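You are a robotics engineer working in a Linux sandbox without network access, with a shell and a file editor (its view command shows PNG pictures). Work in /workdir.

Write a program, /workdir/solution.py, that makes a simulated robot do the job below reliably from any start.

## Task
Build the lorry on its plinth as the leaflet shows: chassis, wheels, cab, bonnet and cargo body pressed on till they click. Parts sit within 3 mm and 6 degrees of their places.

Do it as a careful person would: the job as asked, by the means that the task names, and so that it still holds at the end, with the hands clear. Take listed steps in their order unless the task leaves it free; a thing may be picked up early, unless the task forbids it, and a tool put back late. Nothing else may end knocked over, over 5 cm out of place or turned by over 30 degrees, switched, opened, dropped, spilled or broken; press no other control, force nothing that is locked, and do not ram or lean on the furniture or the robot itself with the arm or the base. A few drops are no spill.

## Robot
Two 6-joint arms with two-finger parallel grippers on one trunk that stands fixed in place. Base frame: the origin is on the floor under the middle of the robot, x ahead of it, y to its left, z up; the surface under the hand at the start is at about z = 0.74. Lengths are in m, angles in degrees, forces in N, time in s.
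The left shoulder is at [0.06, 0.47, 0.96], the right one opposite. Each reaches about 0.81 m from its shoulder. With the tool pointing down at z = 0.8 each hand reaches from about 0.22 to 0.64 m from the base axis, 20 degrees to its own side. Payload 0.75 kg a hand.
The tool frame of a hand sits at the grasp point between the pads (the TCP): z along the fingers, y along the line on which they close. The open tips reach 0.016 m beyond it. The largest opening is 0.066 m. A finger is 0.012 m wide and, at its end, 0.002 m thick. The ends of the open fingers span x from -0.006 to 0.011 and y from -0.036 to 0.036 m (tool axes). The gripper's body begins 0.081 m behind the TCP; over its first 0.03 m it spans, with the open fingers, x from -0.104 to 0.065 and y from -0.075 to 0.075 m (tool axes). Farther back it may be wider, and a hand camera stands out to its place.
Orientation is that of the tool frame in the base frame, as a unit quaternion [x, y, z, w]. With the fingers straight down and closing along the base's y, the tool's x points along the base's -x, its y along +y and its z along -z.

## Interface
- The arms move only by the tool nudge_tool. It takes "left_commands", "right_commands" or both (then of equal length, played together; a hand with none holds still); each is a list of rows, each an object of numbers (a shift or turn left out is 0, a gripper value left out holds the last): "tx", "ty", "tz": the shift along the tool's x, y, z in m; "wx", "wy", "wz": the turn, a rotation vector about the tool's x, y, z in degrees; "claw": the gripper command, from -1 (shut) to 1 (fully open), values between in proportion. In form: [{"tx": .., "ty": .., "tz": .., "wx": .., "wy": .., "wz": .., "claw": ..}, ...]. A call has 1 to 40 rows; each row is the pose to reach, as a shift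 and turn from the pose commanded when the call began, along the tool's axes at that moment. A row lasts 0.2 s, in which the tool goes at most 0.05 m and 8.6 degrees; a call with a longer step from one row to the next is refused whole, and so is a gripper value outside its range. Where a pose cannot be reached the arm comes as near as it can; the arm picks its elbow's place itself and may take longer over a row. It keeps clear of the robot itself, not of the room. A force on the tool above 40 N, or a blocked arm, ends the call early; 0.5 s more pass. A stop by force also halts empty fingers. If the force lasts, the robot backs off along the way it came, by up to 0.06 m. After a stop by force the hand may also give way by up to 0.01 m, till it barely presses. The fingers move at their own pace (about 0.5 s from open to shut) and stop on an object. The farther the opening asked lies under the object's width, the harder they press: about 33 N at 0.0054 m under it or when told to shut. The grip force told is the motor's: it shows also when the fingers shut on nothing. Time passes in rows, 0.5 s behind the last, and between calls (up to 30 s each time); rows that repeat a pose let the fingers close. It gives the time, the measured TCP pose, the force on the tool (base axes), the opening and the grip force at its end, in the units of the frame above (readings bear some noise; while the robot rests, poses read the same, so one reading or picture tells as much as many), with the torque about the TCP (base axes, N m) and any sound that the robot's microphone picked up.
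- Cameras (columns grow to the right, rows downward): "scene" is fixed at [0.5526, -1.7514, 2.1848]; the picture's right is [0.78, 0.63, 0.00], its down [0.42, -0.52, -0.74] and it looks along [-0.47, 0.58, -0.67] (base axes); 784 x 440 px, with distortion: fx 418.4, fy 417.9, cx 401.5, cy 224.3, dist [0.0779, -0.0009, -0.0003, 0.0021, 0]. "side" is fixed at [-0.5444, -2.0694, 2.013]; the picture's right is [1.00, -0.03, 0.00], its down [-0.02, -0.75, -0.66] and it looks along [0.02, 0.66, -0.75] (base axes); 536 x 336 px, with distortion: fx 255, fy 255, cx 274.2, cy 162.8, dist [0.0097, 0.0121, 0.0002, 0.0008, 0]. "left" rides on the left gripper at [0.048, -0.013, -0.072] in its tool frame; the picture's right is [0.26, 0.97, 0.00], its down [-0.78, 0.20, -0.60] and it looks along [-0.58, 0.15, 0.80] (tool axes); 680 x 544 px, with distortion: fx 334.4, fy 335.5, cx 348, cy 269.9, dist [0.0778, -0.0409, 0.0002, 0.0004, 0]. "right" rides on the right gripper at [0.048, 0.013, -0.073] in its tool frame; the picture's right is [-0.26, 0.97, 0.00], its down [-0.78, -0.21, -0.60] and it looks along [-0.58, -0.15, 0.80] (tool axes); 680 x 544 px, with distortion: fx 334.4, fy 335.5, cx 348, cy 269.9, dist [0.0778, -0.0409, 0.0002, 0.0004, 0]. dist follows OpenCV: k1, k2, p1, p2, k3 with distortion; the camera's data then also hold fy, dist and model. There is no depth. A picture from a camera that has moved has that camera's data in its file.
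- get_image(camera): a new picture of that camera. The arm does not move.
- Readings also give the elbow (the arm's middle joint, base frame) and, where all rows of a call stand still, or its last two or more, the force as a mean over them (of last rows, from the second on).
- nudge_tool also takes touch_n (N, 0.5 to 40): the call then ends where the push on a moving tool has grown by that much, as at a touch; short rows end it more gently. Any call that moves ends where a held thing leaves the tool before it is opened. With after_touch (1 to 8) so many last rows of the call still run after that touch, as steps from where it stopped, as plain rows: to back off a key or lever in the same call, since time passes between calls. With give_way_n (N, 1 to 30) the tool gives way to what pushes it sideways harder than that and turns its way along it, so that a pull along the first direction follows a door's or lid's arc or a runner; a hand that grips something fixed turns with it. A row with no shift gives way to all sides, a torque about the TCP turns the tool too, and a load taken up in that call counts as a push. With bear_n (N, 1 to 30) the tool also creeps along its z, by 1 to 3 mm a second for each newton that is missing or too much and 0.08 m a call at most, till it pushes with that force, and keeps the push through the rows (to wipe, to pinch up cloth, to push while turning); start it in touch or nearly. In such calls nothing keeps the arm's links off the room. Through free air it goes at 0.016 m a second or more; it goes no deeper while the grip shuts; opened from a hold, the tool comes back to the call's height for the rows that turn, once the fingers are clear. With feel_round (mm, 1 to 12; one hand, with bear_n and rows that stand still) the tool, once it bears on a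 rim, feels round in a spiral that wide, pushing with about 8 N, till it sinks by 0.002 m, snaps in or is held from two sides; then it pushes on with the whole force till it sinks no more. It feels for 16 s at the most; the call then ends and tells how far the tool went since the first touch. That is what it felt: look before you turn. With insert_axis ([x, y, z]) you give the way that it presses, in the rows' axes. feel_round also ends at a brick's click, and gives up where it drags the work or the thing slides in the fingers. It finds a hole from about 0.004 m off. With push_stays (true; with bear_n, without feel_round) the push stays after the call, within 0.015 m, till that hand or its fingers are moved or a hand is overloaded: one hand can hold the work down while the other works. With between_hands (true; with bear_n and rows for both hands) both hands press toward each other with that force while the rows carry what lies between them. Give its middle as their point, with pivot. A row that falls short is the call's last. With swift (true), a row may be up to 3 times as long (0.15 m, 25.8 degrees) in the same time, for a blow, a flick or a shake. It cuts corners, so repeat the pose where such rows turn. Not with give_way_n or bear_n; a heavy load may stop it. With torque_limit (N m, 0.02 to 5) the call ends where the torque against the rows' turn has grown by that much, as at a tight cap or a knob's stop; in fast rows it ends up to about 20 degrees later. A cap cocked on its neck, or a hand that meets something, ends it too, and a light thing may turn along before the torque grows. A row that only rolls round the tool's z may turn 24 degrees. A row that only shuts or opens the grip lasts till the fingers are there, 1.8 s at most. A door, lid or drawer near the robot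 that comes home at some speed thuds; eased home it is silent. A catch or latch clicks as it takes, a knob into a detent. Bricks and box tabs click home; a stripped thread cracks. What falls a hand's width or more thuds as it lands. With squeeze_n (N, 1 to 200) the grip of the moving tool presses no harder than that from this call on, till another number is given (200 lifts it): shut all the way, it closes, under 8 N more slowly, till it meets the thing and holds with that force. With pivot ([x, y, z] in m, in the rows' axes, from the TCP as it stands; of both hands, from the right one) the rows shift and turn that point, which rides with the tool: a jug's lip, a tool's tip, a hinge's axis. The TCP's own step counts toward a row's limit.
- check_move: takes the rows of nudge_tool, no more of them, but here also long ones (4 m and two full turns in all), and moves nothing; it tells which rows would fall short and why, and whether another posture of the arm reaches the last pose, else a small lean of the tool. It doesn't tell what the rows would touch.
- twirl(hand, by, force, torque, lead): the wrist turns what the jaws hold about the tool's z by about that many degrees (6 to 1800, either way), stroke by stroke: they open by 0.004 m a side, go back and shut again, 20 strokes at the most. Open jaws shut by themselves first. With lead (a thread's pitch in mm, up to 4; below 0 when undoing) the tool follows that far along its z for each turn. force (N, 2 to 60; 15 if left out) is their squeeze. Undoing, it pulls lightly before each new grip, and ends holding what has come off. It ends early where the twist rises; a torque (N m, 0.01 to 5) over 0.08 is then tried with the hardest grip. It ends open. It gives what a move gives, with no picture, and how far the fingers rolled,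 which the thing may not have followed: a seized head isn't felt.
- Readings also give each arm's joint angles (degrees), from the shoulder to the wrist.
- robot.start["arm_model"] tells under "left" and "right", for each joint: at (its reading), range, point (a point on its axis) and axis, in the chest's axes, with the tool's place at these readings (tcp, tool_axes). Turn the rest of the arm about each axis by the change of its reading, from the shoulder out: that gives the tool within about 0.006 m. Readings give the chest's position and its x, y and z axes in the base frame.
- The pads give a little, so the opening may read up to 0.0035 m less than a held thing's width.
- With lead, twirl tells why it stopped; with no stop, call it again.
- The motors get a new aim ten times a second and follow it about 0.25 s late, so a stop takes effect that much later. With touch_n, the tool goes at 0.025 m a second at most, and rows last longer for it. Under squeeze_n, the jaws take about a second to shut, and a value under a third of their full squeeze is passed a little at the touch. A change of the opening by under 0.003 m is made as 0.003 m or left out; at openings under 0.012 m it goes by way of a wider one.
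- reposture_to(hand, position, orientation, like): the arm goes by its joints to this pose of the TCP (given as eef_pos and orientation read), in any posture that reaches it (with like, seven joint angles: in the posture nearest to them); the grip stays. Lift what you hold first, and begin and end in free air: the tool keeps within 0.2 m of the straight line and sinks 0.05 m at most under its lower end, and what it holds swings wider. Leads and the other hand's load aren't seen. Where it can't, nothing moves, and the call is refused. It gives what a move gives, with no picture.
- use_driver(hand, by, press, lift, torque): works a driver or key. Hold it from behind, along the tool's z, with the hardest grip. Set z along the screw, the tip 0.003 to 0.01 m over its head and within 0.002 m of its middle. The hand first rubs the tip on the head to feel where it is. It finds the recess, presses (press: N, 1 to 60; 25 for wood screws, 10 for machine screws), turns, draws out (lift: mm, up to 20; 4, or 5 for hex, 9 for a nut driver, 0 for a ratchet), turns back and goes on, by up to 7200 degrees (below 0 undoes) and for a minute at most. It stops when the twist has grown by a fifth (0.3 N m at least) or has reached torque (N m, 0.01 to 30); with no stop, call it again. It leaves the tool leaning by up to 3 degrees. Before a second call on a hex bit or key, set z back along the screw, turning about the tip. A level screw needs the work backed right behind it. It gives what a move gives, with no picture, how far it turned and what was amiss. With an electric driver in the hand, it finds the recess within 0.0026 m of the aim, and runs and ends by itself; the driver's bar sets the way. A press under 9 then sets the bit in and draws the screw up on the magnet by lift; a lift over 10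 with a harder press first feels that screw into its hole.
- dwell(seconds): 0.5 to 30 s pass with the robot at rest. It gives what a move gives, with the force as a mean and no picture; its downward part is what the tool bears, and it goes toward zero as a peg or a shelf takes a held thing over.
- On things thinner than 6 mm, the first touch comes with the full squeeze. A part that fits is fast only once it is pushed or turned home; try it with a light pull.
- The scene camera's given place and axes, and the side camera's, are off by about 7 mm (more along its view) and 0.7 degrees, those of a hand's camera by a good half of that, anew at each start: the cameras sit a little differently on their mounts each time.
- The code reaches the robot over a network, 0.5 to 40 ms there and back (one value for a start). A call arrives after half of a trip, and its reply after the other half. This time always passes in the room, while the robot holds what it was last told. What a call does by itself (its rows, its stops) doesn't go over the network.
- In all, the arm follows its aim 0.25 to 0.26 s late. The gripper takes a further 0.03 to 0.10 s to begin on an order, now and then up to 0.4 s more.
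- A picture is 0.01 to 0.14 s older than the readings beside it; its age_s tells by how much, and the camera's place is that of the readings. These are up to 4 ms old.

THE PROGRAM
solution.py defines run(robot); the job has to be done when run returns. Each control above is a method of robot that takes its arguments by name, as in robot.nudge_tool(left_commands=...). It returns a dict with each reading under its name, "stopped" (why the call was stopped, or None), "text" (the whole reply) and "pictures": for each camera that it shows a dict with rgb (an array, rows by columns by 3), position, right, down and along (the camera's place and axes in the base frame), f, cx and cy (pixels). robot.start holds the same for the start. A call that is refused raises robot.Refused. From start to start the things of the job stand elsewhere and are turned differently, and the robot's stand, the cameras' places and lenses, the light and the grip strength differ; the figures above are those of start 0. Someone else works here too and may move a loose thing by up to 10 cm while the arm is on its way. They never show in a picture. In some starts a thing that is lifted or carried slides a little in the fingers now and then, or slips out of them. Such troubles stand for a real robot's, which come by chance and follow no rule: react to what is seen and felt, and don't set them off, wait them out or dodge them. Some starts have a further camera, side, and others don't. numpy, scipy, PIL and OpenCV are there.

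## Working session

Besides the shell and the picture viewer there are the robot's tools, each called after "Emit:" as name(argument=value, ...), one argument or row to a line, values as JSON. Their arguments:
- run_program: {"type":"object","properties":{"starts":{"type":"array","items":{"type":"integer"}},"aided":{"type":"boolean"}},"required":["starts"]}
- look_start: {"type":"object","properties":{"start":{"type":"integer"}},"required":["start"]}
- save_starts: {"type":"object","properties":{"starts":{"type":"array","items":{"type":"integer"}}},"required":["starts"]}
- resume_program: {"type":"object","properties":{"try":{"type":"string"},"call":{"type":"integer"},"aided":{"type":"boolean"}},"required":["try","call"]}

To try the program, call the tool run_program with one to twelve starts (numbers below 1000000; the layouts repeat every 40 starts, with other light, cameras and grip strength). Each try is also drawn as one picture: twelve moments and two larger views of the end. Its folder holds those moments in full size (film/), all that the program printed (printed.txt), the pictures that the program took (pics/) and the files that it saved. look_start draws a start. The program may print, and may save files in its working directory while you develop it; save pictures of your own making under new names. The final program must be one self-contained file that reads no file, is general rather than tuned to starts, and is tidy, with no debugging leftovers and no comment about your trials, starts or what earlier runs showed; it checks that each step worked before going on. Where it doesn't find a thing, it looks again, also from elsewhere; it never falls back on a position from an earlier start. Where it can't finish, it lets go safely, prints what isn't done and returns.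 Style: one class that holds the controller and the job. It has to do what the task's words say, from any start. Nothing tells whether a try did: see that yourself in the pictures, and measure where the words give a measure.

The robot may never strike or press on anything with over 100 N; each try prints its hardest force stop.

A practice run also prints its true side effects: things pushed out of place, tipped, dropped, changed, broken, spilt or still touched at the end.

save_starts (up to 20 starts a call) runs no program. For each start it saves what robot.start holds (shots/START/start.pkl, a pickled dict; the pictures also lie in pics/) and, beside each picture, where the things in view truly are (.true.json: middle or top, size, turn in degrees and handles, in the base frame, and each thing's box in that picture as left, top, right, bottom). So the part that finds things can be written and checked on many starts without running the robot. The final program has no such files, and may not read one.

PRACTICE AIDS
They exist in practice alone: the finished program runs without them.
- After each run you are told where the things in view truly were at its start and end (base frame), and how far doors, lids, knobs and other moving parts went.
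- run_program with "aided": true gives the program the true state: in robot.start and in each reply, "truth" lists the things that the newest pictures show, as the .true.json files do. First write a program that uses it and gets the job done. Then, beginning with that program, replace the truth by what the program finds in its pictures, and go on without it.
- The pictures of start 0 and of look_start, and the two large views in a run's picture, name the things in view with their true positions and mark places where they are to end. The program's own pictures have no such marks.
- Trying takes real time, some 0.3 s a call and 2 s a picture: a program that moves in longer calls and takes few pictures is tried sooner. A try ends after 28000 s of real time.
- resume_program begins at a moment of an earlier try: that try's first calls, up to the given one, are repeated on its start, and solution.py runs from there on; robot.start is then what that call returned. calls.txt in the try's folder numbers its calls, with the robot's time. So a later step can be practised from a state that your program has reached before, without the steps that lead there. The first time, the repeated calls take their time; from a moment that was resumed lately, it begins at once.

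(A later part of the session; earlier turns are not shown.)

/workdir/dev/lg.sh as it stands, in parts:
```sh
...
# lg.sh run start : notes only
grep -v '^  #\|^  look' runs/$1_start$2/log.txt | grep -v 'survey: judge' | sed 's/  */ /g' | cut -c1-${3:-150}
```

Emit:
run_program(
  starts=[2,3,5,7,13,20,24,1],
  aided=true,
)

```text
start 2: the program ran to its end; ended at 2483 s after 2624 calls; force stops 0; side effects: none; picture: runs/017_start2/film.png
truly, at the start (base frame, m): slate plinth middle [0.404, 0.054, 0.768], turned -92.0 degrees; lorry engine middle [0.288, 0.317, 0.765], turned -90.0 degrees; lorry radiator middle [0.371, 0.517, 0.746], turned 175.0 degrees; lorry seat middle [0.458, 0.457, 0.77], turned -90.0 degrees; lorry seat middle [0.458, 0.395, 0.77], turned -90.0 degrees; steering column middle [0.458, 0.323, 0.767], turned -90.0 degrees; lorry windscreen middle [0.544, -0.242, 0.767], turned -86.0 degrees; cab roof middle [0.514, -0.122, 0.756], turned -86.0 degrees; lorry fuel tank middle [0.532, 0.443, 0.763], turned -90.0 degrees; oil drum middle [0.407, -0.075, 0.769], turned -87.0 degrees; tailgate middle [0.502, -0.245, 0.761], turned -86.0 degrees; lorry chassis middle [0.408, 0.217, 0.764], turned -90.0 degrees; lorry cab middle [0.528, 0.335, 0.787], turned -90.0 degrees; lorry bonnet middle [0.377, 0.351, 0.773], turned -90.0 degrees; cargo body middle [0.298, -0.13, 0.772], turned -5.0 degrees; lorry wheel middle [0.292, 0.453, 0.774], turned 150.0 degrees
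truly, at the end (base frame, m): slate plinth middle [0.403, 0.055, 0.768], turned -92.0 degrees; lorry windscreen middle [0.54, -0.258, 0.767], turned -84.0 degrees; cab roof middle [0.505, -0.139, 0.756], turned -84.0 degrees; tailgate middle [0.498, -0.262, 0.761], turned -84.0 degrees; lorry chassis middle [0.401, 0.055, 0.79], turned -92.0 degrees; lorry cab middle [0.528, 0.335, 0.787], turned -90.0 degrees; lorry bonnet middle [0.377, 0.351, 0.773], turned -90.0 degrees; cargo body middle [0.29, -0.156, 0.772], turned -3.0 degrees; lorry wheel middle [0.489, 0.093, 0.781], turned 178.0 degrees; lorry wheel middle [0.302, 0.017, 0.781], turned 178.0 degrees; lorry wheel middle [0.487, 0.011, 0.781], turned -2.0 degrees; lorry wheel middle [0.395, -0.267, 0.757], turned 70.0 degrees; chassis parts board middle [0.41, 0.325, 0.753], turned -90.0 degrees; teal club t-shirt middle [0.697, 0.433, 0.784], its own corners (two of the hem, then the upper outer ends) [[0.603, 0.425, 0.743], [0.707, 0.452, 0.742], [0.616, 0.304, 0.752], [0.628, 0.492, 0.741]], the middle of its top edge [0.807, 0.401, 0.744], 12% lying open; body parts board middle [0.399, -0.255, 0.753], turned -84.0 degrees; hut roof middle [0.518, -0.695, 0.772], turned -90.0 degrees
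e "solution.py", line 1929, in persist
    self.setback(setback)
    ~~~~~~~~~~~~^^^^^^^^^
  File "solution.py", line 1995, in setback
    if s.setbacks >= LIMIT: raise SystemError('too many setbacks')
                            ^^^^^^^^^^^^^^^^^^^^^^^^^^^^^^^^^^^^^^
SystemError: too many setbacks

start 3: the program ran to its end; ended at 857 s after 642 calls; force stops 0; side effects: lorry wheel is still touched; picture: runs/017_start3/film.png
truly, at the start (base frame, m): slate plinth middle [0.362, 0.045, 0.768], turned -89.0 degrees; lorry engine middle [0.433, 0.502, 0.763], turned -167.0 degrees; lorry radiator middle [0.265, 0.483, 0.77], turned -7.0 degrees; lorry seat middle [0.443, 0.436, 0.77], turned 100.0 degrees; lorry seat middle [0.392, 0.429, 0.77], turned 152.0 degrees; steering column middle [0.391, 0.288, 0.767], turned 71.0 degrees; lorry windscreen middle [0.5, -0.253, 0.767], turned -90.0 degrees; cab roof middle [0.478, -0.131, 0.756], turned -90.0 degrees; lorry fuel tank middle [0.482, 0.443, 0.763], turned -90.0 degrees; oil drum middle [0.402, -0.144, 0.769], turned 48.0 degrees; oil drum middle [0.42, -0.303, 0.769], turned -130.0 degrees; tailgate middle [0.458, -0.253, 0.761], turned -90.0 degrees; lorry chassis middle [0.365, 0.188, 0.764], turned 91.0 degrees; lorry cab middle [0.478, 0.335, 0.787], turned -90.0 degrees; lorry bonnet middle [0.327, 0.351, 0.773], turned -90.0 degrees; cargo body middle [0.272, -0.108, 0.772], turned -91.0 degrees
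truly, at the end (base frame, m): slate plinth middle [0.359, 0.037, 0.768], turned -85.0 degrees; lorry engine middle [0.433, 0.502, 0.763], turned -167.0 degrees; lorry radiator middle [0.272, 0.523, 0.746], turned -3.0 degrees; lorry seat middle [0.443, 0.436, 0.77], turned 100.0 degrees; lorry seat middle [0.392, 0.429, 0.77], turned 152.0 degrees; steering column middle [0.391, 0.288, 0.767], turned 71.0 degrees; lorry windscreen middle [0.5, -0.253, 0.767], turned -90.0 degrees; cab roof middle [0.478, -0.131, 0.756], turned -90.0 degrees; lorry fuel tank middle [0.482, 0.443, 0.763], turned -90.0 degrees; oil drum middle [0.402, -0.144, 0.769], turned 48.0 degrees; oil drum middle [0.42, -0.303, 0.769], turned -130.0 degrees; tailgate middle [0.458, -0.253, 0.761], turned -90.0 degrees; lorry chassis middle [0.358, 0.036, 0.799], turned -85.0 degrees; lorry cab middle [0.478, 0.335, 0.787], turned -90.0 degrees; lorry bonnet middle [0.327, 0.351, 0.773], turned -90.0 degrees; cargo body middle [0.272, -0.108, 0.772], turned -91.0 degrees
Not done: step 1 wheel

start 5: the program ran to its end; ended at 1984 s after 1758 calls; force stops 0; side effects: none; picture: runs/017_start5/film.png
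truly, at the start (base frame, m): slate plinth middle [0.4, 0.106, 0.768], turned -94.0 degrees; lorry engine middle [0.267, 0.415, 0.765], turned 78.0 degrees; lorry radiator middle [0.383, 0.549, 0.762], turned 7.0 degrees; lorry seat middle [0.477, 0.524, 0.77], turned -55.0 degrees; lorry seat middle [0.459, 0.432, 0.77], turned -45.0 degrees; steering column middle [0.458, 0.373, 0.767], turned -90.0 degrees; lorry windscreen middle [0.549, -0.204, 0.767], turned -88.0 degrees; cab roof middle [0.522, -0.083, 0.756], turned -88.0 degrees; lorry fuel tank middle [0.532, 0.493, 0.763], turned -90.0 degrees; oil drum middle [0.452, -0.076, 0.769], turned -115.0 degrees; oil drum middle [0.266, -0.22, 0.769], turned 68.0 degrees; tailgate middle [0.507, -0.206, 0.761], turned -88.0 degrees; lorry chassis middle [0.408, 0.267, 0.764], turned -90.0 degrees; lorry cab middle [0.528, 0.385, 0.787], turned -90.0 degrees; lorry bonnet middle [0.377, 0.401, 0.773], turned -90.0 degrees; cargo body middle [0.284, -0.067, 0.772], turned -2.0 degrees
truly, at the end (base frame, m): slate plinth middle [0.394, 0.101, 0.768], turned -96.0 degrees; lorry engine middle [0.267, 0.415, 0.765], turned 78.0 degrees; lorry radiator middle [0.383, 0.549, 0.762], turned 7.0 degrees; lorry seat middle [0.477, 0.524, 0.77], turned -55.0 degrees; lorry seat middle [0.459, 0.432, 0.77], turned -45.0 degrees; steering column middle [0.458, 0.373, 0.767], turned -90.0 degrees; lorry windscreen middle [0.549, -0.204, 0.767], turned -88.0 degrees; cab roof middle [0.522, -0.083, 0.756], turned -88.0 degrees; lorry fuel tank middle [0.532, 0.493, 0.763], turned -90.0 degrees; oil drum middle [0.452, -0.076, 0.769], turned -115.0 degrees; oil drum middle [0.266, -0.22, 0.769], turned 68.0 degrees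; tailgate middle [0.507, -0.206, 0.761], turned -88.0 degrees; lorry chassis middle [0.392, 0.101, 0.79], turned -96.0 degrees; lorry cab middle [0.528, 0.385, 0.787], turned -90.0 degrees; lorry bonnet middle [0.377, 0.401, 0.773], turned -90.0 degrees; cargo body middle [0.284, -0.067, 0.772], turned -2.0 degrees
e "solution.py", line 1929, in persist
    self.setback(setback)
    ~~~~~~~~~~~~^^^^^^^^^
  File "solution.py", line 1995, in setback
    if s.setbacks >= LIMIT: raise SystemError('too many setbacks')
                            ^^^^^^^^^^^^^^^^^^^^^^^^^^^^^^^^^^^^^^
SystemError: too many setbacks

start 7: the program ran to its end; ended at 4911 s after 5327 calls; force stops 0; side effects: lorry bed is still touched; picture: runs/017_start7/film.png
truly, at the start (base frame, m): slate plinth middle [0.415, 0.087, 0.768], turned -90.0 degrees; lorry engine middle [0.273, 0.362, 0.765], turned -15.0 degrees; lorry radiator middle [0.326, 0.531, 0.77], turned 1.0 degrees; lorry seat middle [0.493, 0.522, 0.77], turned 11.0 degrees; lorry seat middle [0.458, 0.445, 0.77], turned -90.0 degrees; steering column middle [0.458, 0.373, 0.767], turned -90.0 degrees; lorry windscreen middle [0.55, -0.203, 0.767], turned -90.0 degrees; cab roof middle [0.528, -0.081, 0.756], turned -90.0 degrees; lorry fuel tank middle [0.532, 0.493, 0.763], turned -90.0 degrees; oil drum middle [0.441, -0.023, 0.769], turned -73.0 degrees; oil drum middle [0.523, -0.33, 0.769], turned 170.0 degrees; tailgate middle [0.508, -0.203, 0.761], turned -90.0 degrees; lorry chassis middle [0.408, 0.267, 0.764], turned -90.0 degrees; lorry cab middle [0.528, 0.385, 0.787], turned -90.0 degrees; lorry bonnet middle [0.377, 0.401, 0.773], turned -90.0 degrees; cargo body middle [0.322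, -0.083, 0.772], turned -90.0 degrees
truly, at the end (base frame, m): slate plinth middle [0.409, 0.079, 0.768], turned -93.0 degrees; lorry radiator middle [0.277, 0.086, 0.82], turned -93.0 degrees; lorry seat middle [0.391, 0.101, 0.829], turned -93.0 degrees; cab roof middle [0.378, 0.081, 0.878], turned -93.0 degrees; lorry fuel tank middle [0.42, 0.078, 0.814], turned -92.0 degrees; oil drum middle [0.441, -0.025, 0.769], turned -73.0 degrees; oil drum middle [0.523, -0.33, 0.769], turned 170.0 degrees; tailgate middle [0.508, -0.203, 0.761], turned -90.0 degrees; lorry chassis middle [0.407, 0.079, 0.79], turned -93.0 degrees; lorry cab middle [0.378, 0.08, 0.838], turned -93.0 degrees; lorry bonnet middle [0.312, 0.084, 0.817], turned -93.0 degrees; cargo body middle [0.499, 0.076, 0.835], turned -92.0 degrees; lorry wheel middle [0.496, 0.115, 0.781], turned 177.0 degrees; lorry wheel middle [0.307, 0.043, 0.781], turned -3.0 degrees; lorry wheel middle [0.492, 0.033, 0.781], turned -3.0 degrees; lorry wheel middle [0.272, -0.216, 0.757], turned 3.0 degrees
e "solution.py", line 1929, in persist
    self.setback(setback)
    ~~~~~~~~~~~~^^^^^^^^^
  File "solution.py", line 1995, in setback
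    if s.setbacks >= LIMIT: raise SystemError('too many setbacks')
                            ^^^^^^^^^^^^^^^^^^^^^^^^^^^^^^^^^^^^^^
SystemError: too many setbacks

start 13: the program ran to its end; ended at 2599 s after 2558 calls; force stops 0; side effects: none; picture: runs/017_start13/film.png
truly, at the start (base frame, m): slate plinth middle [0.465, 0.045, 0.768], turned -90.0 degrees; lorry engine middle [0.338, 0.317, 0.765], turned -90.0 degrees; lorry radiator middle [0.353, 0.36, 0.77], turned 20.0 degrees; lorry seat middle [0.41, 0.531, 0.752], turned -1.0 degrees; lorry seat middle [0.508, 0.52, 0.752], turned -19.0 degrees; steering column middle [0.487, 0.321, 0.767], turned -177.0 degrees; lorry windscreen middle [0.592, -0.256, 0.767], turned -90.0 degrees; cab roof middle [0.57, -0.134, 0.756], turned -90.0 degrees; lorry fuel tank middle [0.616, 0.453, 0.763], turned 176.0 degrees; oil drum middle [0.511, -0.083, 0.769], turned -176.0 degrees; oil drum middle [0.526, -0.365, 0.769], turned -85.0 degrees; tailgate middle [0.55, -0.256, 0.761], turned -90.0 degrees; lorry chassis middle [0.458, 0.217, 0.764], turned -90.0 degrees; lorry cab middle [0.572, 0.328, 0.778], turned 16.0 degrees; lorry bonnet middle [0.427, 0.351, 0.773], turned -90.0 degrees; cargo body middle [0.393, -0.121, 0.772], turned -132.0 degrees
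truly, at the end (base frame, m): slate plinth middle [0.464, 0.045, 0.768], turned -90.0 degrees; lorry engine middle [0.369, 0.045, 0.815], turned -90.0 degrees; lorry radiator middle [0.333, 0.045, 0.82], turned 90.0 degrees; lorry seat middle [0.41, 0.531, 0.752], turned -1.0 degrees; lorry seat middle [0.508, 0.52, 0.752], turned -19.0 degrees; steering column middle [0.487, 0.321, 0.767], turned -177.0 degrees; lorry windscreen middle [0.592, -0.256, 0.767], turned -90.0 degrees; cab roof middle [0.57, -0.134, 0.756], turned -90.0 degrees; lorry fuel tank middle [0.616, 0.453, 0.763], turned 176.0 degrees; oil drum middle [0.511, -0.083, 0.769], turned -176.0 degrees; oil drum middle [0.526, -0.365, 0.769], turned -85.0 degrees; tailgate middle [0.55, -0.256, 0.761], turned -90.0 degrees; lorry chassis middle [0.462, 0.045, 0.79], turned -90.0 degrees; lorry cab middle [0.572, 0.328, 0.778], turned 16.0 degrees; lorry bonnet middle [0.427, 0.351, 0.773], turned -90.0 degrees; cargo body middle [0.392, -0.121, 0.772], turned -132.0 degrees
e "solution.py", line 1929, in persist
    self.setback(setback)
    ~~~~~~~~~~~~^^^^^^^^^
  File "solution.py", line 1995, in setback
    if s.setbacks >= LIMIT: raise SystemError('too many setbacks')
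                            ^^^^^^^^^^^^^^^^^^^^^^^^^^^^^^^^^^^^^^
SystemError: too many setbacks

start 20: the program ran to its end; ended at 2372 s after 2369 calls; force stops 0; side effects: lorry wheel is still touched; picture: runs/017_start20/film.png
truly, at the start (base frame, m): slate plinth middle [0.564, 0.053, 0.768], turned -84.0 degrees; lorry engine middle [0.42, 0.307, 0.765], turned 145.0 degrees; lorry radiator middle [0.432, 0.387, 0.77], turned -90.0 degrees; lorry seat middle [0.469, 0.547, 0.747], turned -173.0 degrees; lorry seat middle [0.591, 0.457, 0.77], turned 133.0 degrees; steering column middle [0.608, 0.323, 0.767], turned -90.0 degrees; lorry windscreen middle [0.7, -0.253, 0.767], turned -90.0 degrees; cab roof middle [0.667, -0.097, 0.756], turned -178.0 degrees; lorry fuel tank middle [0.682, 0.443, 0.763], turned -90.0 degrees; oil drum middle [0.563, -0.102, 0.769], turned -63.0 degrees; oil drum middle [0.508, -0.226, 0.769], turned 40.0 degrees; tailgate middle [0.658, -0.253, 0.761], turned -90.0 degrees; lorry chassis middle [0.558, 0.217, 0.764], turned -90.0 degrees; lorry cab middle [0.678, 0.335, 0.787], turned -90.0 degrees; lorry bonnet middle [0.527, 0.351, 0.773], turned -90.0 degrees; cargo body middle [0.472, -0.133, 0.772], turned -90.0 degrees
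truly, at the end (base frame, m): slate plinth middle [0.562, 0.02, 0.768], turned -94.0 degrees; lorry engine middle [0.42, 0.307, 0.765], turned 145.0 degrees; lorry radiator middle [0.432, 0.387, 0.77], turned -90.0 degrees; lorry seat middle [0.591, 0.457, 0.77], turned 133.0 degrees; steering column middle [0.619, 0.37, 0.757], turned -163.0 degrees; lorry windscreen middle [0.7, -0.253, 0.767], turned -90.0 degrees; cab roof middle [0.667, -0.097, 0.756], turned -178.0 degrees; oil drum middle [0.563, -0.102, 0.769], turned -63.0 degrees; oil drum middle [0.508, -0.226, 0.769], turned 40.0 degrees; tailgate middle [0.658, -0.253, 0.761], turned -90.0 degrees; lorry chassis middle [0.56, 0.02, 0.791], turned -94.0 degrees; lorry cab middle [0.689, 0.385, 0.787], turned -98.0 degrees; lorry bonnet middle [0.511, 0.369, 0.773], turned -73.0 degrees; cargo body middle [0.472, -0.133, 0.772], turned -90.0 degrees; lorry wheel middle [0.465, 0.068, 0.782], turned 176.0 degrees; lorry wheel middle [0.649, 0.074, 0.778], turned 176.0 degrees
e "solution.py", line 1929, in persist
    self.setback(setback)
    ~~~~~~~~~~~~^^^^^^^^^
  File "solution.py", line 1995, in setback
    if s.setbacks >= LIMIT: raise SystemError('too many setbacks')
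                            ^^^^^^^^^^^^^^^^^^^^^^^^^^^^^^^^^^^^^^
SystemError: too many setbacks

start 24: the program ran to its end; ended at 1886 s after 1745 calls; force stops 0; side effects: none; picture: runs/017_start24/film.png
truly, at the start (base frame, m): slate plinth middle [0.465, 0.045, 0.768], turned -90.0 degrees; lorry engine middle [0.338, 0.317, 0.765], turned -90.0 degrees; lorry radiator middle [0.518, 0.475, 0.77], turned 129.0 degrees; lorry seat middle [0.428, 0.52, 0.753], turned -105.0 degrees; lorry seat middle [0.315, 0.396, 0.77], turned 36.0 degrees; steering column middle [0.508, 0.323, 0.767], turned -90.0 degrees; lorry windscreen middle [0.6, -0.253, 0.767], turned -90.0 degrees; cab roof middle [0.578, -0.11, 0.756], turned 106.0 degrees; lorry fuel tank middle [0.61, 0.425, 0.763], turned 153.0 degrees; oil drum middle [0.471, -0.041, 0.761], turned -142.0 degrees; oil drum middle [0.501, -0.196, 0.769], turned 179.0 degrees; tailgate middle [0.558, -0.253, 0.761], turned -90.0 degrees; lorry chassis middle [0.458, 0.217, 0.764], turned -90.0 degrees; lorry cab middle [0.578, 0.335, 0.787], turned -90.0 degrees; lorry bonnet middle [0.427, 0.351, 0.773], turned -90.0 degrees; cargo body middle [0.372, -0.133, 0.772], turned -90.0 degrees
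truly, at the end (base frame, m): slate plinth middle [0.465, 0.046, 0.768], turned -90.0 degrees; lorry engine middle [0.369, 0.046, 0.815], turned -90.0 degrees; lorry radiator middle [0.333, 0.045, 0.82], turned 90.0 degrees; lorry seat middle [0.428, 0.52, 0.753], turned -105.0 degrees; lorry seat middle [0.315, 0.396, 0.77], turned 36.0 degrees; steering column middle [0.422, 0.025, 0.827], turned -134.0 degrees; lorry windscreen middle [0.602, -0.249, 0.767], turned -89.0 degrees; cab roof middle [0.578, -0.106, 0.756], turned 107.0 degrees; lorry fuel tank middle [0.61, 0.425, 0.763], turned 153.0 degrees; oil drum middle [0.471, -0.043, 0.76], turned -143.0 degrees; oil drum middle [0.502, -0.193, 0.769], turned 180.0 degrees; tailgate middle [0.56, -0.249, 0.761], turned -89.0 degrees; lorry chassis middle [0.463, 0.046, 0.79], turned -90.0 degrees; lorry cab middle [0.434, 0.046, 0.838], turned -90.0 degrees; lorry bonnet middle [0.368, 0.046, 0.817], turned -90.0 degrees; cargo body middle [0.373, -0.132, 0.772], turned -89.0 degrees
Not done: step 10 seat

start 1: the program ran to its end; ended at 2193 s after 2234 calls; force stops 0; side effects: none; picture: runs/017_start1/film.png
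truly, at the start (base frame, m): slate plinth middle [0.463, 0.061, 0.768], turned -91.0 degrees; lorry engine middle [0.338, 0.317, 0.765], turned -90.0 degrees; lorry radiator middle [0.353, 0.383, 0.77], turned -137.0 degrees; lorry seat middle [0.51, 0.492, 0.77], turned 170.0 degrees; lorry seat middle [0.503, 0.368, 0.77], turned 77.0 degrees; steering column middle [0.52, 0.417, 0.767], turned 155.0 degrees; lorry windscreen middle [0.573, -0.262, 0.767], turned -91.0 degrees; cab roof middle [0.553, -0.14, 0.756], turned -91.0 degrees; lorry fuel tank middle [0.593, 0.442, 0.763], turned -168.0 degrees; oil drum middle [0.465, -0.118, 0.769], turned -91.0 degrees; oil drum middle [0.482, -0.3, 0.769], turned 74.0 degrees; tailgate middle [0.531, -0.261, 0.761], turned -91.0 degrees; lorry chassis middle [0.458, 0.217, 0.764], turned -90.0 degrees; lorry cab middle [0.578, 0.335, 0.787], turned -90.0 degrees; lorry bonnet middle [0.427, 0.351, 0.773], turned -90.0 degrees; cargo body middle [0.347, -0.139, 0.772], turned -91.0 degrees
truly, at the end (base frame, m): slate plinth middle [0.463, 0.06, 0.768], turned -91.0 degrees; lorry radiator middle [0.331, 0.062, 0.82], turned -91.0 degrees; lorry seat middle [0.51, 0.492, 0.77], turned 170.0 degrees; lorry seat middle [0.503, 0.368, 0.77], turned 77.0 degrees; steering column middle [0.419, 0.04, 0.827], turned 76.0 degrees; lorry windscreen middle [0.573, -0.262, 0.767], turned -91.0 degrees; cab roof middle [0.553, -0.14, 0.756], turned -91.0 degrees; lorry fuel tank middle [0.593, 0.442, 0.763], turned -168.0 degrees; oil drum middle [0.465, -0.118, 0.769], turned -91.0 degrees; oil drum middle [0.482, -0.3, 0.769], turned 74.0 degrees; tailgate middle [0.531, -0.261, 0.761], turned -91.0 degrees; lorry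 chassis middle [0.461, 0.06, 0.79], turned -91.0 degrees; lorry cab middle [0.432, 0.061, 0.838], turned -91.0 degrees; lorry bonnet middle [0.366, 0.062, 0.817], turned -91.0 degrees; cargo body middle [0.347, -0.139, 0.772], turned -91.0 degrees; lorry wheel middle [0.548, 0.1, 0.781], turned 179.0 degrees
e "solution.py", line 1929, in persist
    self.setback(setback)
    ~~~~~~~~~~~~^^^^^^^^^
  File "solution.py", line 1995, in setback
    if s.setbacks >= LIMIT: raise SystemError('too many setbacks')
                            ^^^^^^^^^^^^^^^^^^^^^^^^^^^^^^^^^^^^^^
SystemError: too many setbacks
```

```bash
cd /workdir; cat > dev/sm.sh <<'E'
#!/bin/sh
# sm.sh run start : one line per step
grep -v '^  #\|^  look\|^  creep\|truth:\|^    at' /workdir/runs/$1_start$2/log.txt | grep -v 'survey: judge' | awk '
/: plan /{ if (out) print out; out=$1" "$2" "$3" "substr($5,1,1) $6 ($8=="True"?" RG":""); next}
/: before/{out=out" b"; next} /: crept/{out=out" c"; next} /: search/{out=out" S("substr($5,1,4)")"; next}
/: result/{s=$0; sub(/.*result /,"",s); gsub(/  */," ",s); sub(/ score/,"",s); sub(/click /,"",s); out=out" OK"s; next}
/SETBACK/{s=$0; sub(/.*Error/,"",s); out=out" !!"substr(s,1,60); next}
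/: judge/{out=out" J"$7; next} /: shove /{out=out" shove"; next} /: station|: shoved/{next}
{out=out" | "substr($0,1,80)} END{print out}' | cut -c1-${3:-200}
E
for s in 7 2 5; do echo == $s; sh dev/sm.sh 017 $s; done
```

```text
== 7
99 0 chassis: l0.3 b c OK[0.3 0.1 0.7] 0.66 True 
214 1 wheel: l1.1 S(whee) b c S(whee) c S(whee) OK[0.1 1.7 0.8] 0.47 True 
397 2 wheel: l0.5 b c c OK[0.2 1.1 0.1] 0.59 True 
576 3 wheel: r1.4 b c c OK[0.9 1.7 0.3] 0.51 True 
726 4 wheel: r1.5 S(whee) b c c S(whee) b c c b S(whee) c !!('no way to press')  S(plin)
1090 4 wheel: r1.3 S(whee) S(whee) b S(whee) c c b c c b c S(whee) c !!('the wheel does not go down')  S(whee)
1419 4 wheel: r1.4 b c c OK[0.3 1.4 0.1] 0.68 True 
1609 5 radiator: l0.5 b c OK[0.5 0.3 0.3] 0.59 False 
1674 6 engine: l0.9 S(engi) S(engi) b S(engi) c OK[0.2 0.5 1.3] 0.51 False 
1749 7 cab: l0.2 b c OK[0.3 0.5 0.2] 0.61 True 
1822 8 bonnet: l0.3 b c c OK[ 0.1 -0.1 0.1] 0.60 True 
2000 9 steering: l1.5 S(stee) S(stee) b S(stee) c S(stee) OK[0.4 0. 1. ] 0.37 False 
2086 10 seat: l8.2 RG
2136 10 seat: l4.5 b c S(seat) c OK[ 0.7 -0.3 2.3] 0.49 False 
2278 11 seat: l4.5 b S(seat) c S(seat) c OK[ 0.3 -0.3 0.8] 0.49 False 
2407 12 windscreen: r1.0 b c c b c OK[ 0.4 -0.5 0.6] 0.69 False  JTrue
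2592 13 roof: r5.4 b c OK[ 0.6 -0.5 0.4] 0.71 False 
2669 14 tank: l3.6 S(tank) b c c OK[0.3 0. 0.9] 0.51 False 
2759 15 cargo: l0.8 b c c b c c b c c !!('the cargo does not go down')  S(carg) S(carg)
3204 15 cargo: l0.4 b c c b c c b c c !!('the cargo does not go down') 
3618 15 cargo: l1.1 b c c b c c b c c !!('the cargo does not go down') 
4071 15 cargo: l1.8 b c c b c c b c c !!('the cargo does not go down') 
4530 15 cargo: l1.2 b c c b c c b c c !!('the cargo does not go down')  | Traceback (most recent call last): |   File "solution.py", line 1926, in persist |     action() |     ~~~~~~^^ |   File "solut
== 2
98 0 chassis: l0.4 b c OK[0.4 0.3 0.5] 0.66 True 
187 1 wheel: l1.0 b c c OK[0.5 1.5 0.7] 0.59 True 
338 2 wheel: l0.6 b c c b c c OK[0.3 1.3 0.6] 0.55 True 
575 3 wheel: r1.2 S(whee) S(whee) b S(whee) c S(whee) c S(whee) b S(whee) c S(whee) c S(whee) b S(whee) c S(whee) c S(whee) !!('the wheel does not go down')  S(whee) S(whee)
933 3 wheel: r0.5 b c c S(whee) b c c S(whee) b c c OK[0. 1.4 0.9] 0.61 True 
1226 4 wheel: r1.1 !!('the wheel is not where it was')  JTrue JTrue
1305 4 wheel: r1.1 b c c b c c b c c !!('the wheel does not go down')  S(whee)
1634 4 wheel: r1.1 S(whee) b S(whee) c S(whee) c S(whee) b S(whee) c S(whee) c S(whee) b S(whee) c S(whee) c S(whee) !!('the wheel does not go down')  S(whee) S(whee)
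1970 4 wheel: r1.0 S(whee) b S(whee) c S(whee) c S(whee) b S(whee) c c b S(whee) c c S(whee) !!('the wheel does not go down')  S(whee) S(whee)
2348 4 wheel: r1.5 b c c OK[1.3 1.9 0.4] 0.52 True 
2471 5 radiator: l5.4 !!('stopped in row 15 (left hand): the arm was blocked (forear !!('stopped in row 8 (left hand): the arm was blocked; the com | Traceback (most recent call last): |   File "solut
== 5
100 0 chassis: l0.3 b c OK[0.6 0.1 0.7] 0.67 True 
190 1 wheel: l1.0 b c OK[0.1 1.4 0.4] 0.63 True 
311 2 wheel: l0.4 !!('stopped in row 17 (left hand): the held thing left the too JTrue JTrue
413 2 wheel: l8.0 RG S(whee) S(plin) S(whee) JTrue
490 2 wheel: l0.4 b c c b c c OK[0.4 1.3 0.4] 0.59 True 
727 3 wheel: r1.2 b c c b c c OK[0.6 1.4 0.2] 0.64 True 
981 4 wheel: r1.6 b S(whee) c S(whee) c !!('no clear way')  S(whee)
1252 4 wheel: r1.4 b S(whee) c S(whee) c !!('no clear way')  S(whee) S(whee) JTrue
1434 4 wheel: r1.4 !!('the wheel is not where it was')  JTrue JTrue
1520 4 wheel: r1.3 !!('stopped in row 5 (right hand): the held thing left the too JTrue JTrue
1612 4 wheel: r2.0 b c c S(whee) b S(whee) c c b S(whee) c c !!('the wheel does not go down')  S(whee) S(whee) JTrue
1956 4 wheel: r2.0 !!('stopped in row 4 (right hand): the held thing left the too | Traceback (most recent call last): |   File "solution.py", line 1926, in persist |     action() |     ~~~~~~^^ |   F
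```

```bash
cd /workdir && ls -l --time-style=full-iso runs/017_start*/log.txt runs/017_start*/pics/000_left.png | awk '{print $7,$9}' | cut -c1-8,19-; for s in 3 13 20 24 1; do echo == $s; sh dev/sm.sh 017 $s 170; done
```

```text
21:03:44 runs/017_start1/log.txt
00:00:00 runs/017_start1/pics/000_left.png
21:11:37 runs/017_start13/log.txt
00:00:00 runs/017_start13/pics/000_left.png
21:10:40 runs/017_start2/log.txt
00:00:00 runs/017_start2/pics/000_left.png
21:06:58 runs/017_start20/log.txt
00:00:00 runs/017_start20/pics/000_left.png
20:58:13 runs/017_start24/log.txt
00:00:00 runs/017_start24/pics/000_left.png
20:39:30 runs/017_start3/log.txt
00:00:00 runs/017_start3/pics/000_left.png
20:56:47 runs/017_start5/log.txt
00:00:00 runs/017_start5/pics/000_left.png
23:16:51 runs/017_start7/log.txt
00:00:00 runs/017_start7/pics/000_left.png
== 3
100 0 chassis: l0.3 b c OK[0.5 0.4 0.2] 0.64 True 
204 1 wheel: l1.6 b c c b c c b c c S(plin) S(plin) OK[1. 3.5 3.5] 0.00 False  !!('the wheel is not seated')  JFalse JTrue JTrue
707 1 wheel: linf !!('no way to grasp the wheel')  JTrue
742 1 wheel: linf !!('no way to grasp the wheel')  JTrue
777 1 wheel: linf !!('no way to grasp the wheel')  JTrue
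810 1 wheel: linf !!('no way to grasp the wheel')  JTrue
844 1 wheel: linf !!('no way to grasp the wheel') 
== 13
96 0 chassis: l0.7 !!('stopped in row 5 (left hand): the held thing left the tool JTrue JTrue
220 0 chassis: l0.7 b c OK[0.4 0.5 0.3] 0.67 True 
289 1 wheel: l0.7 b c c OK[0.6 1.4 0.6] 0.63 True 
462 2 wheel: l0.8 b c c b c c OK[0.5 1.5 1. ] 0.60 True 
714 3 wheel: r1.2 b c c b c c b c c OK[0.6 1.4 0.5] 0.54 True 
1027 4 wheel: r1.5 S(whee) S(whee) b S(whee) c S(whee) c S(whee) b S(whee) c S(whee) c S(whee) b S(whee) c S(whee) c S(whee) !!('the wheel does not go down')  S(whee)
1428 4 wheel: r1.5 S(whee) S(whee) b S(whee) c S(whee) c S(whee) b S(whee) c S(whee) c S(whee) b S(whee) c S(whee) c S(whee) !!('the wheel does not go down')  S(whee) S(w
1751 4 wheel: r1.5 S(whee) S(whee) b !!('the wheel has slipped out')  JTrue JTrue
1887 4 wheel: linf !!('no way to grasp the wheel')  JFalse JFalse JTrue JTrue
2023 4 wheel: r4.8 b c c b c c b c c OK[1.4 2.3 0.6] 0.53 True 
2422 5 radiator: l0.4 b c OK[0.5 0.6 0.6] 0.64 False 
2482 6 engine: l0.6 S(engi) S(engi) b S(engi) c OK[0.9 0.9 1.5] 0.53 False 
2552 7 cab: linf !!('no way to grasp the cab')  JTrue
2599 7 cab: linf !!('no way to grasp the cab')  | Traceback (most recent call last): |   File "solution.py", line 1926, in persist |     action() |     ~~~~~~^^ |   File 
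== 20
99 0 chassis: l1.8 b c OK[0.7 0.1 0.5] 0.66 True 
195 1 wheel: l0.8 b c c S(plin) OK[0.4 1.7 1.3] 0.00 False  !!('the wheel is not seated')  JTrue JFalse JTrue JTrue
566 1 wheel: l1.0 S(plin) b c c OK[0.2 1.6 0.7] 0.56 True 
736 2 wheel: l1.7 b c c b c c b c c !!('the wheel does not go down') 
1155 2 wheel: l1.5 b c c b c c S(whee) b S(whee) S(plin) c S(whee) c !!('the wheel does not go down')  S(whee)
1476 2 wheel: l2.8 S(whee) b c S(whee) c b S(whee) c S(whee) c S(whee) !!('the wheel sits badly in the fingers')  S(whee)
1738 2 wheel: l3.0 !!('the wheel is not where it was')  JTrue JTrue
1809 2 wheel: l3.1 S(plin) b c c b S(plin) c c !!('the wheel sits badly in the fingers')  S(whee)
2066 2 wheel: l3.4 b c c b c c b c c !!('the wheel does not go down')  | Traceback (most recent call last): |   File "solution.py", line 1926, in persist |     action() |
== 24
 shove
197 0 chassis: l0.7 b c OK[0.5 0.9 0.4] 0.65 True 
276 1 wheel: l0.7 b c c b c c OK[0.5 1.4 0.9] 0.64 True 
559 2 wheel: l0.8 b c c OK[0.3 1.5 0.5] 0.62 True 
733 3 wheel: r1.1 b c c OK[0.2 1.4 0.8] 0.58 True 
981 4 wheel: r1.6 S(whee) b c S(whee) c S(whee) b c OK[0.3 1.6 1.2] 0.61 True 
1198 5 radiator: l0.2 b c OK[0.8 0.3 1.2] 0.58 False 
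1273 6 engine: l0.6 S(engi) S(engi) b c OK[0.3 0.6 0.2] 0.54 False 
1341 7 cab: l0.6 b c OK[0.5 0.5 0.6] 0.63 True 
1418 8 bonnet: l0.5 b c c OK[0.3 0.3 0.7] 0.67 True 
1599 9 steering: l1.9 S(stee) S(stee) b S(stee) c S(stee) OK[0.4 0.1 0.4] 0.36 False  JTrue
1760 10 seat: l10.5 RG !!('stopped in row 29 (left hand): the arm was blocked (hand o
1779 10 seat: l10.5 RG !!('stopped in row 15 (left hand): the arm was blocked; the co !!('stopped in row 3 (left hand): the arm was blocked; the com !!('stopped in row 9 
== 1
99 0 chassis: l0.6 b c OK[0.5 0.3 0.6] 0.64 True 
190 1 wheel: l0.8 b c c OK[0.3 1.3 0.3] 0.60 True 
339 2 wheel: l0.7 b c c OK[0.3 1.2 0.8] 0.56 True 
517 3 wheel: r1.2 b c c b c OK[0.2 1.3 0.1] 0.59 True 
744 4 wheel: r1.7 b c c b c c b c c !!('the wheel does not go down')  S(whee) S(whee)
1068 4 wheel: r1.6 b c S(whee) OK[0.5 4.6 4.8] 0.67 False  !!('the wheel is not seated') 
1241 4 wheel: r2.6 b c c b c c OK[0.9 2.8 0.7] 0.49 True 
1561 5 radiator: l0.4 b c OK[0.4 0.2 0.8] 0.62 False 
1629 6 engine: l0.6 S(engi) b S(engi) c OK[0.6 0.7 0.6] 0.58 False 
1702 7 cab: l0.5 b c OK[0.4 0.3 0.5] 0.64 True 
1788 8 bonnet: l0.4 b c c OK[ 0.4 -0.1 0.6] 0.63 True 
2012 9 steering: l1.5 S(stee) S(stee) b S(stee) c S(stee) c S(stee) OK[ 0.5 -0.1 0.4] 0.33 False 
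2141 10 seat: l4.7 !!('stopped in row 8 (left hand): the arm was blocked; the com !!('stopped in row 9 (left hand): the arm was blocked; the com
2171 10 seat: l5.4 !!('stopped in row 16 (left hand): the arm was blocked; the co !!('stopped in row 9 (left hand): the arm was blocked (forearm
2187 10 seat: l6.1 !!('stopped in row 16 (left hand): the arm was blocked (forear | Traceback (most recent call last): |   File "solution.py", line 1926, in persist |    
```

```bash
cd /workdir && python3 - <<'E'
import re,os,time
t0=None;last=None
tag=None
for l in open('runs/017_start7/log.txt'):
    m=re.match(r'\s*(\d+) (\d+ \w+): plan',l)
    if m: tag=(m.group(1),m.group(2))
    m=re.match(r'  look \[(\d+)',l)
    if m and tag:
        t=os.path.getmtime('runs/017_start7/ov%03d.jpg'%int(m.group(1))); print(tag,time.strftime('%H:%M',time.gmtime(t)),end='; '); tag=None
E
echo; awk '/ 1 wheel: plan/,/ 3 wheel: plan/' runs/017_start2/log.txt | grep -v '^  #' | sed 's/  */ /g' | cut -c1-230 | sed -n '5,48p'
```

```text
('99', '0 chassis') 20:17; ('214', '1 wheel') 20:19; ('397', '2 wheel') 20:24; ('576', '3 wheel') 20:28; ('726', '4 wheel') 20:31; ('1090', '4 wheel') 20:40; ('1419', '4 wheel') 20:48; ('1609', '5 radiator') 20:52; ('1674', '6 engine') 20:54; ('1749', '7 cab') 20:55; ('1822', '8 bonnet') 20:57; ('2000', '9 steering') 21:01; ('2086', '10 seat') 21:03; ('2136', '10 seat') 21:04; ('2278', '11 seat') 21:09; ('2407', '12 windscreen') 21:14; ('2592', '13 roof') 21:19; ('2669', '14 tank') 21:21; ('2759', '15 cargo') 21:28; ('3204', '15 cargo') 21:50; ('3618', '15 cargo') 22:10; ('4071', '15 cargo') 22:32; ('4530', '15 cargo') 22:55; 
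 look [30] tool [ 0.3 0.3 -0.9] plinth [ 1.2 0.5 -0. ] hand [ 0.3 -0. 0.2 0. -0.1 -0.1] left:0.66/204 plin:0.50/492 chas:0.45/402 whee:0.54/407
 look [31, 32] tool [-0. -0.2 -0.1] plinth [0.7 0.6 0.5] hand [ 0.1 -0.1 -0.1 -0. 0.1 -0. ] left:0.66/401 plin:0.56/1559 whee:0.61/660 cab:0.60/90 bonn:0.53/177 seat:0.30/48
 look [33, 34] tool [-0.1 -0.2 -0.5] plinth [0.1 0.1 0. ] hand [-0. 0. 0.1 -0. -0. -0. ] left:0.66/345 plin:0.54/1587 whee:0.59/627 cab:0.48/57 bonn:0.47/129 seat:0.35/49
 233 1 wheel: before [-0. -0.1 17.7] [-0.1 0.1 -0. ]
 truth: est-true rel. plinth [-0.3 -0.9 -0.5] tilt 90 (plinth [ 3.3 -1.4 0.5])
 creep r0 n21 (left/aside/load) 14.7/0.1/0 14.3/0.1/1 14.0/0.0/0 13.6/0.2/-0 13.3/0.4/0 12.5/0.4/-0 12.0/0.5/1 11.9/0.5/0 11.9/0.6/-1 11.6/0.5/1 11.4/0.5/1 11.4/0.8/2 11.5/1.0/-2 11.7/1.1/-0 11.9/1.2/-1 12.3/1.6/0 12.7/0.3/1 12.1/
 look [35, 36] tool [ 0.3 -0.4 -0.3] plinth [ 0.1 -0. 0. ] hand [-0. -0. 0.1 0. -0. -0. ] left:0.68/336 plin:0.55/1599 whee:0.59/614 engi:0.60/42 cab:0.45/52 bonn:0.47/124 seat:0.33/48
 250 1 wheel: crept [ 0.3 -0.2 15.4] [-0.2 -0.4 -0. ]
 truth: est-true rel. plinth [-0.4 -1.2 0.1] tilt 89 (plinth [ 3.4 -1.4 0.5])
 creep r2 n59 (left/aside/load) 11.6/0.5/0 10.7/0.1/1 10.3/0.3/1 9.7/0.4/1 9.3/0.3/2 8.5/0.4/-2 8.3/0.5/1 8.2/0.5/1 8.7/0.4/-2 7.7/0.5/1 5.8/0.8/1 3.6/0.6/2 1.2/0.3/1 0.0/0.9/1 0.0/0.8/1
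 look [37, 38] tool [-0. 0.2 0.1] plinth [-0.1 0.2 -0. ] hand [ 0.1 -0. -0.2 0. -0.2 -0. ] left:0.67/322 plin:0.56/1759 whee:0.61/556 engi:0.55/52 bonn:0.44/86 stee:0.57/54 seat:0.32/45
 295 1 wheel: crept [ 0.5 -0.5 2.8] [-0.3 0.2 0.1]
 truth: est-true rel. plinth [-0.5 -0.8 -0.3] tilt 90 (plinth [ 3.3 -1.3 0.5])
 look [39] tool [-0.2 1.1 1. ] plinth [-0.1 -0.1 -0. ] righ:0.14/120 plin:0.67/460 carg:0.54/107 drum:0.15/67
 look [40] tool [-0.5 -0.2 0.1] plinth [-0.1 -0. -0. ] righ:0.13/83 plin:0.61/217
 look [41] tool [-0. 0.1 -0.1] plinth [-0.4 -0.8 0.2] hand [-0.2 0. 0. -0. 0.1 -0.1] left:0.68/190 plin:0.50/695 whee:0.55/393
 look [42] tool [ 0.4 0. -0.5] plinth [-0.1 -0.1 -0.1] left:0.70/206 plin:0.60/988 whee:0.59/293 engi:0.71/48
 338 1 wheel: result [0.5 1.5 0.7] score 0.59 click True 
 truth: est-true rel. plinth [-1.6 -0.1 0. ] tilt 90 (plinth [ 3.6 -2.2 0.5])
 338 2 wheel: plan left 0.6 regrasp False [-11.4 0. 5.1] [ 0. 97.5 0. ]
 look [43] tool [ 0. -0.1 1. ] plinth [-0. -0.1 0. ] left:0.66/513 whee:0.55/338 radi:0.61/220 bonn:0.57/180 seat:0.50/365
 look [44] tool [-0. 0. 0.1] plinth [ 0. -0. 0.] left:0.65/512 whee:0.51/382 radi:0.63/234 bonn:0.58/184 seat:0.44/253
 look [45] tool [-0.1 -0.1 -0.2] plinth [-0. -0. 0.] left:0.67/428 whee:0.56/406 radi:0.63/212 bonn:0.55/191 seat:0.55/140
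 look [46] tool [ 0.8 -0.7 -0.7] plinth [-0.1 -0.9 -0. ] hand [-0.4 -0.1 -0. -0.2 0.3 0.2] left:0.59/47 plin:0.58/381 chas:0.44/241 whee:0.60/450 cab:0.62/349 stee:0.58/59
 look [47, 48] tool [-0.1 0.1 0.4] plinth [-0.5 0.3 -0.1] hand [-0.1 -0. 0.4 -0.1 0. -0.2] left:0.67/163 righ:0.61/141 plin:0.63/1083 whee:0.61/651 cab:0.65/359 bonn:0.60/295 stee:0.59/82 roof:0.71/136
 look [49, 50] tool [-0.3 0.4 -0.5] plinth [-0. 0. 0.] hand [-0. -0. 0.1 -0.1 -0. -0. ] left:0.67/254 righ:0.60/141 plin:0.63/1047 whee:0.56/624 cab:0.65/317 bonn:0.61/289 stee:0.58/67 roof:0.72/136
 375 2 wheel: before [-0.2 0.4 17.4] [-0. -0.1 0.2]
 truth: est-true rel. plinth [-0.4 0.1 0. ] tilt 89 (plinth [ 2.9 -2.9 0.4])
 creep r0 n18 (left/aside/load) 14.4/0.5/0 13.9/0.7/-0 14.1/0.4/-1 13.6/0.3/-0 12.9/0.7/2 12.8/0.7/2 12.7/0.6/2 12.7/0.4/0 12.3/1.3/2 13.3/1.8/1 13.6/2.0/0 13.7/2.3/-1 13.4/1.6/-1 13.4/1.6/-1 13.4/1.4/0 14.0/1.0/1 14.0/0.8/-1 14.4
 look [51, 52] tool [-0.1 0.1 -0.1] plinth [ 0. -0. 0.1] hand [ 0.1 -0. -0.1 -0.1 -0.2 -0. ] left:0.66/245 righ:0.60/141 plin:0.63/1043 whee:0.56/620 cab:0.63/323 bonn:0.60/287 stee:0.59/70 roof:0.72/136
 390 2 wheel: crept [ 0.7 1.2 17.8] [ 0.3 -0.8 0.6]
 truth: est-true rel. plinth [-0.9 0.6 -0. ] tilt 89 (plinth [ 2.9 -2.9 0.4])
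 creep r2 n99 (left/aside/load) 14.8/1.4/0 14.3/0.5/1 12.7/0.5/-1 12.1/0.5/2 9.7/0.1/2 9.5/0.3/4 9.8/0.7/2 10.2/1.1/-1 11.5/1.7/-1 11.1/1.6/4 11.1/1.7/1 12.9/3.5/0 13.8/3.8/-3 15.0/4.2/-1 18.4/3.4/-3
 look [53, 54] tool [-0.2 -0.2 0.1] plinth [ 0.1 0. -0.1] hand [-0.1 -0. -0. -0.1 0.3 -0.1] left:0.66/204 righ:0.61/140 plin:0.66/1117 whee:0.59/629 cab:0.65/330 bonn:0.61/291 stee:0.59/68 seat:0.48/41 roof:0.71/136
 463 2 wheel: crept [ 3. 1.9 21.9] [-0. -0.9 1.4]
 truth: est-true rel. plinth [-0.9 0.6 0.6] tilt 89 (plinth [ 3. -2.9 0.3])
 look [55, 56] tool [ 0.2 0.1 -0.3] plinth [ 0.1 -0. -0. ] hand [ 0. -0. -0.1 -0.1 0.1 -0.1] left:0.66/206 righ:0.61/139 plin:0.66/1013 whee:0.59/626 cab:0.64/333 bonn:0.60/294 stee:0.59/71 roof:0.71/136
 look [57, 58] tool [ 0.5 -0.1 -0.3] plinth [-0. 0. -0.] hand [-0. -0. 0.1 -0.2 0. 0. ] left:0.67/238 righ:0.61/139 plin:0.64/1039 whee:0.56/619 cab:0.67/319 bonn:0.61/284 stee:0.56/59 seat:0.48/41 roof:0.72/136
 473 2 wheel: before [ 0.5 0.7 18.2] [ 0.1 -0.1 0.3]
 truth: est-true rel. plinth [-0.4 0.9 0.3] tilt 89 (plinth [ 3. -2.8 0.3])
 creep r0 n39 (left/aside/load) 15.2/0.9/0 14.9/0.7/0 14.8/0.5/1 14.4/0.1/3 12.9/1.1/2 12.8/1.3/-0 12.5/0.4/-1 12.6/0.6/-1 12.4/0.6/1 12.2/0.2/1 11.3/0.5/0 11.0/0.4/-0 10.8/0.3/1 10.3/0.2/0 10.0/0.7/-1 10.4/1.0/0 10.7/1.6/1 10.5/1
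 look [59, 60] tool [ 0.1 -0. -0.1] plinth [-0.1 -0.1 0.2] hand [-0. -0. -0.1 -0.2 0. 0. ] left:0.66/270 righ:0.61/139 plin:0.63/1007 whee:0.59/595 cab:0.64/311 bonn:0.61/284 stee:0.56/63 seat:0.52/43 roof:0.71/136
 503 2 wheel: crept [ 0. -0.6 13. ] [ 0. -0.1 0.2]
 truth: est-true rel. plinth [-0.5 0.9 0. ] tilt 89 (plinth [ 2.9 -2.9 0.3])
```

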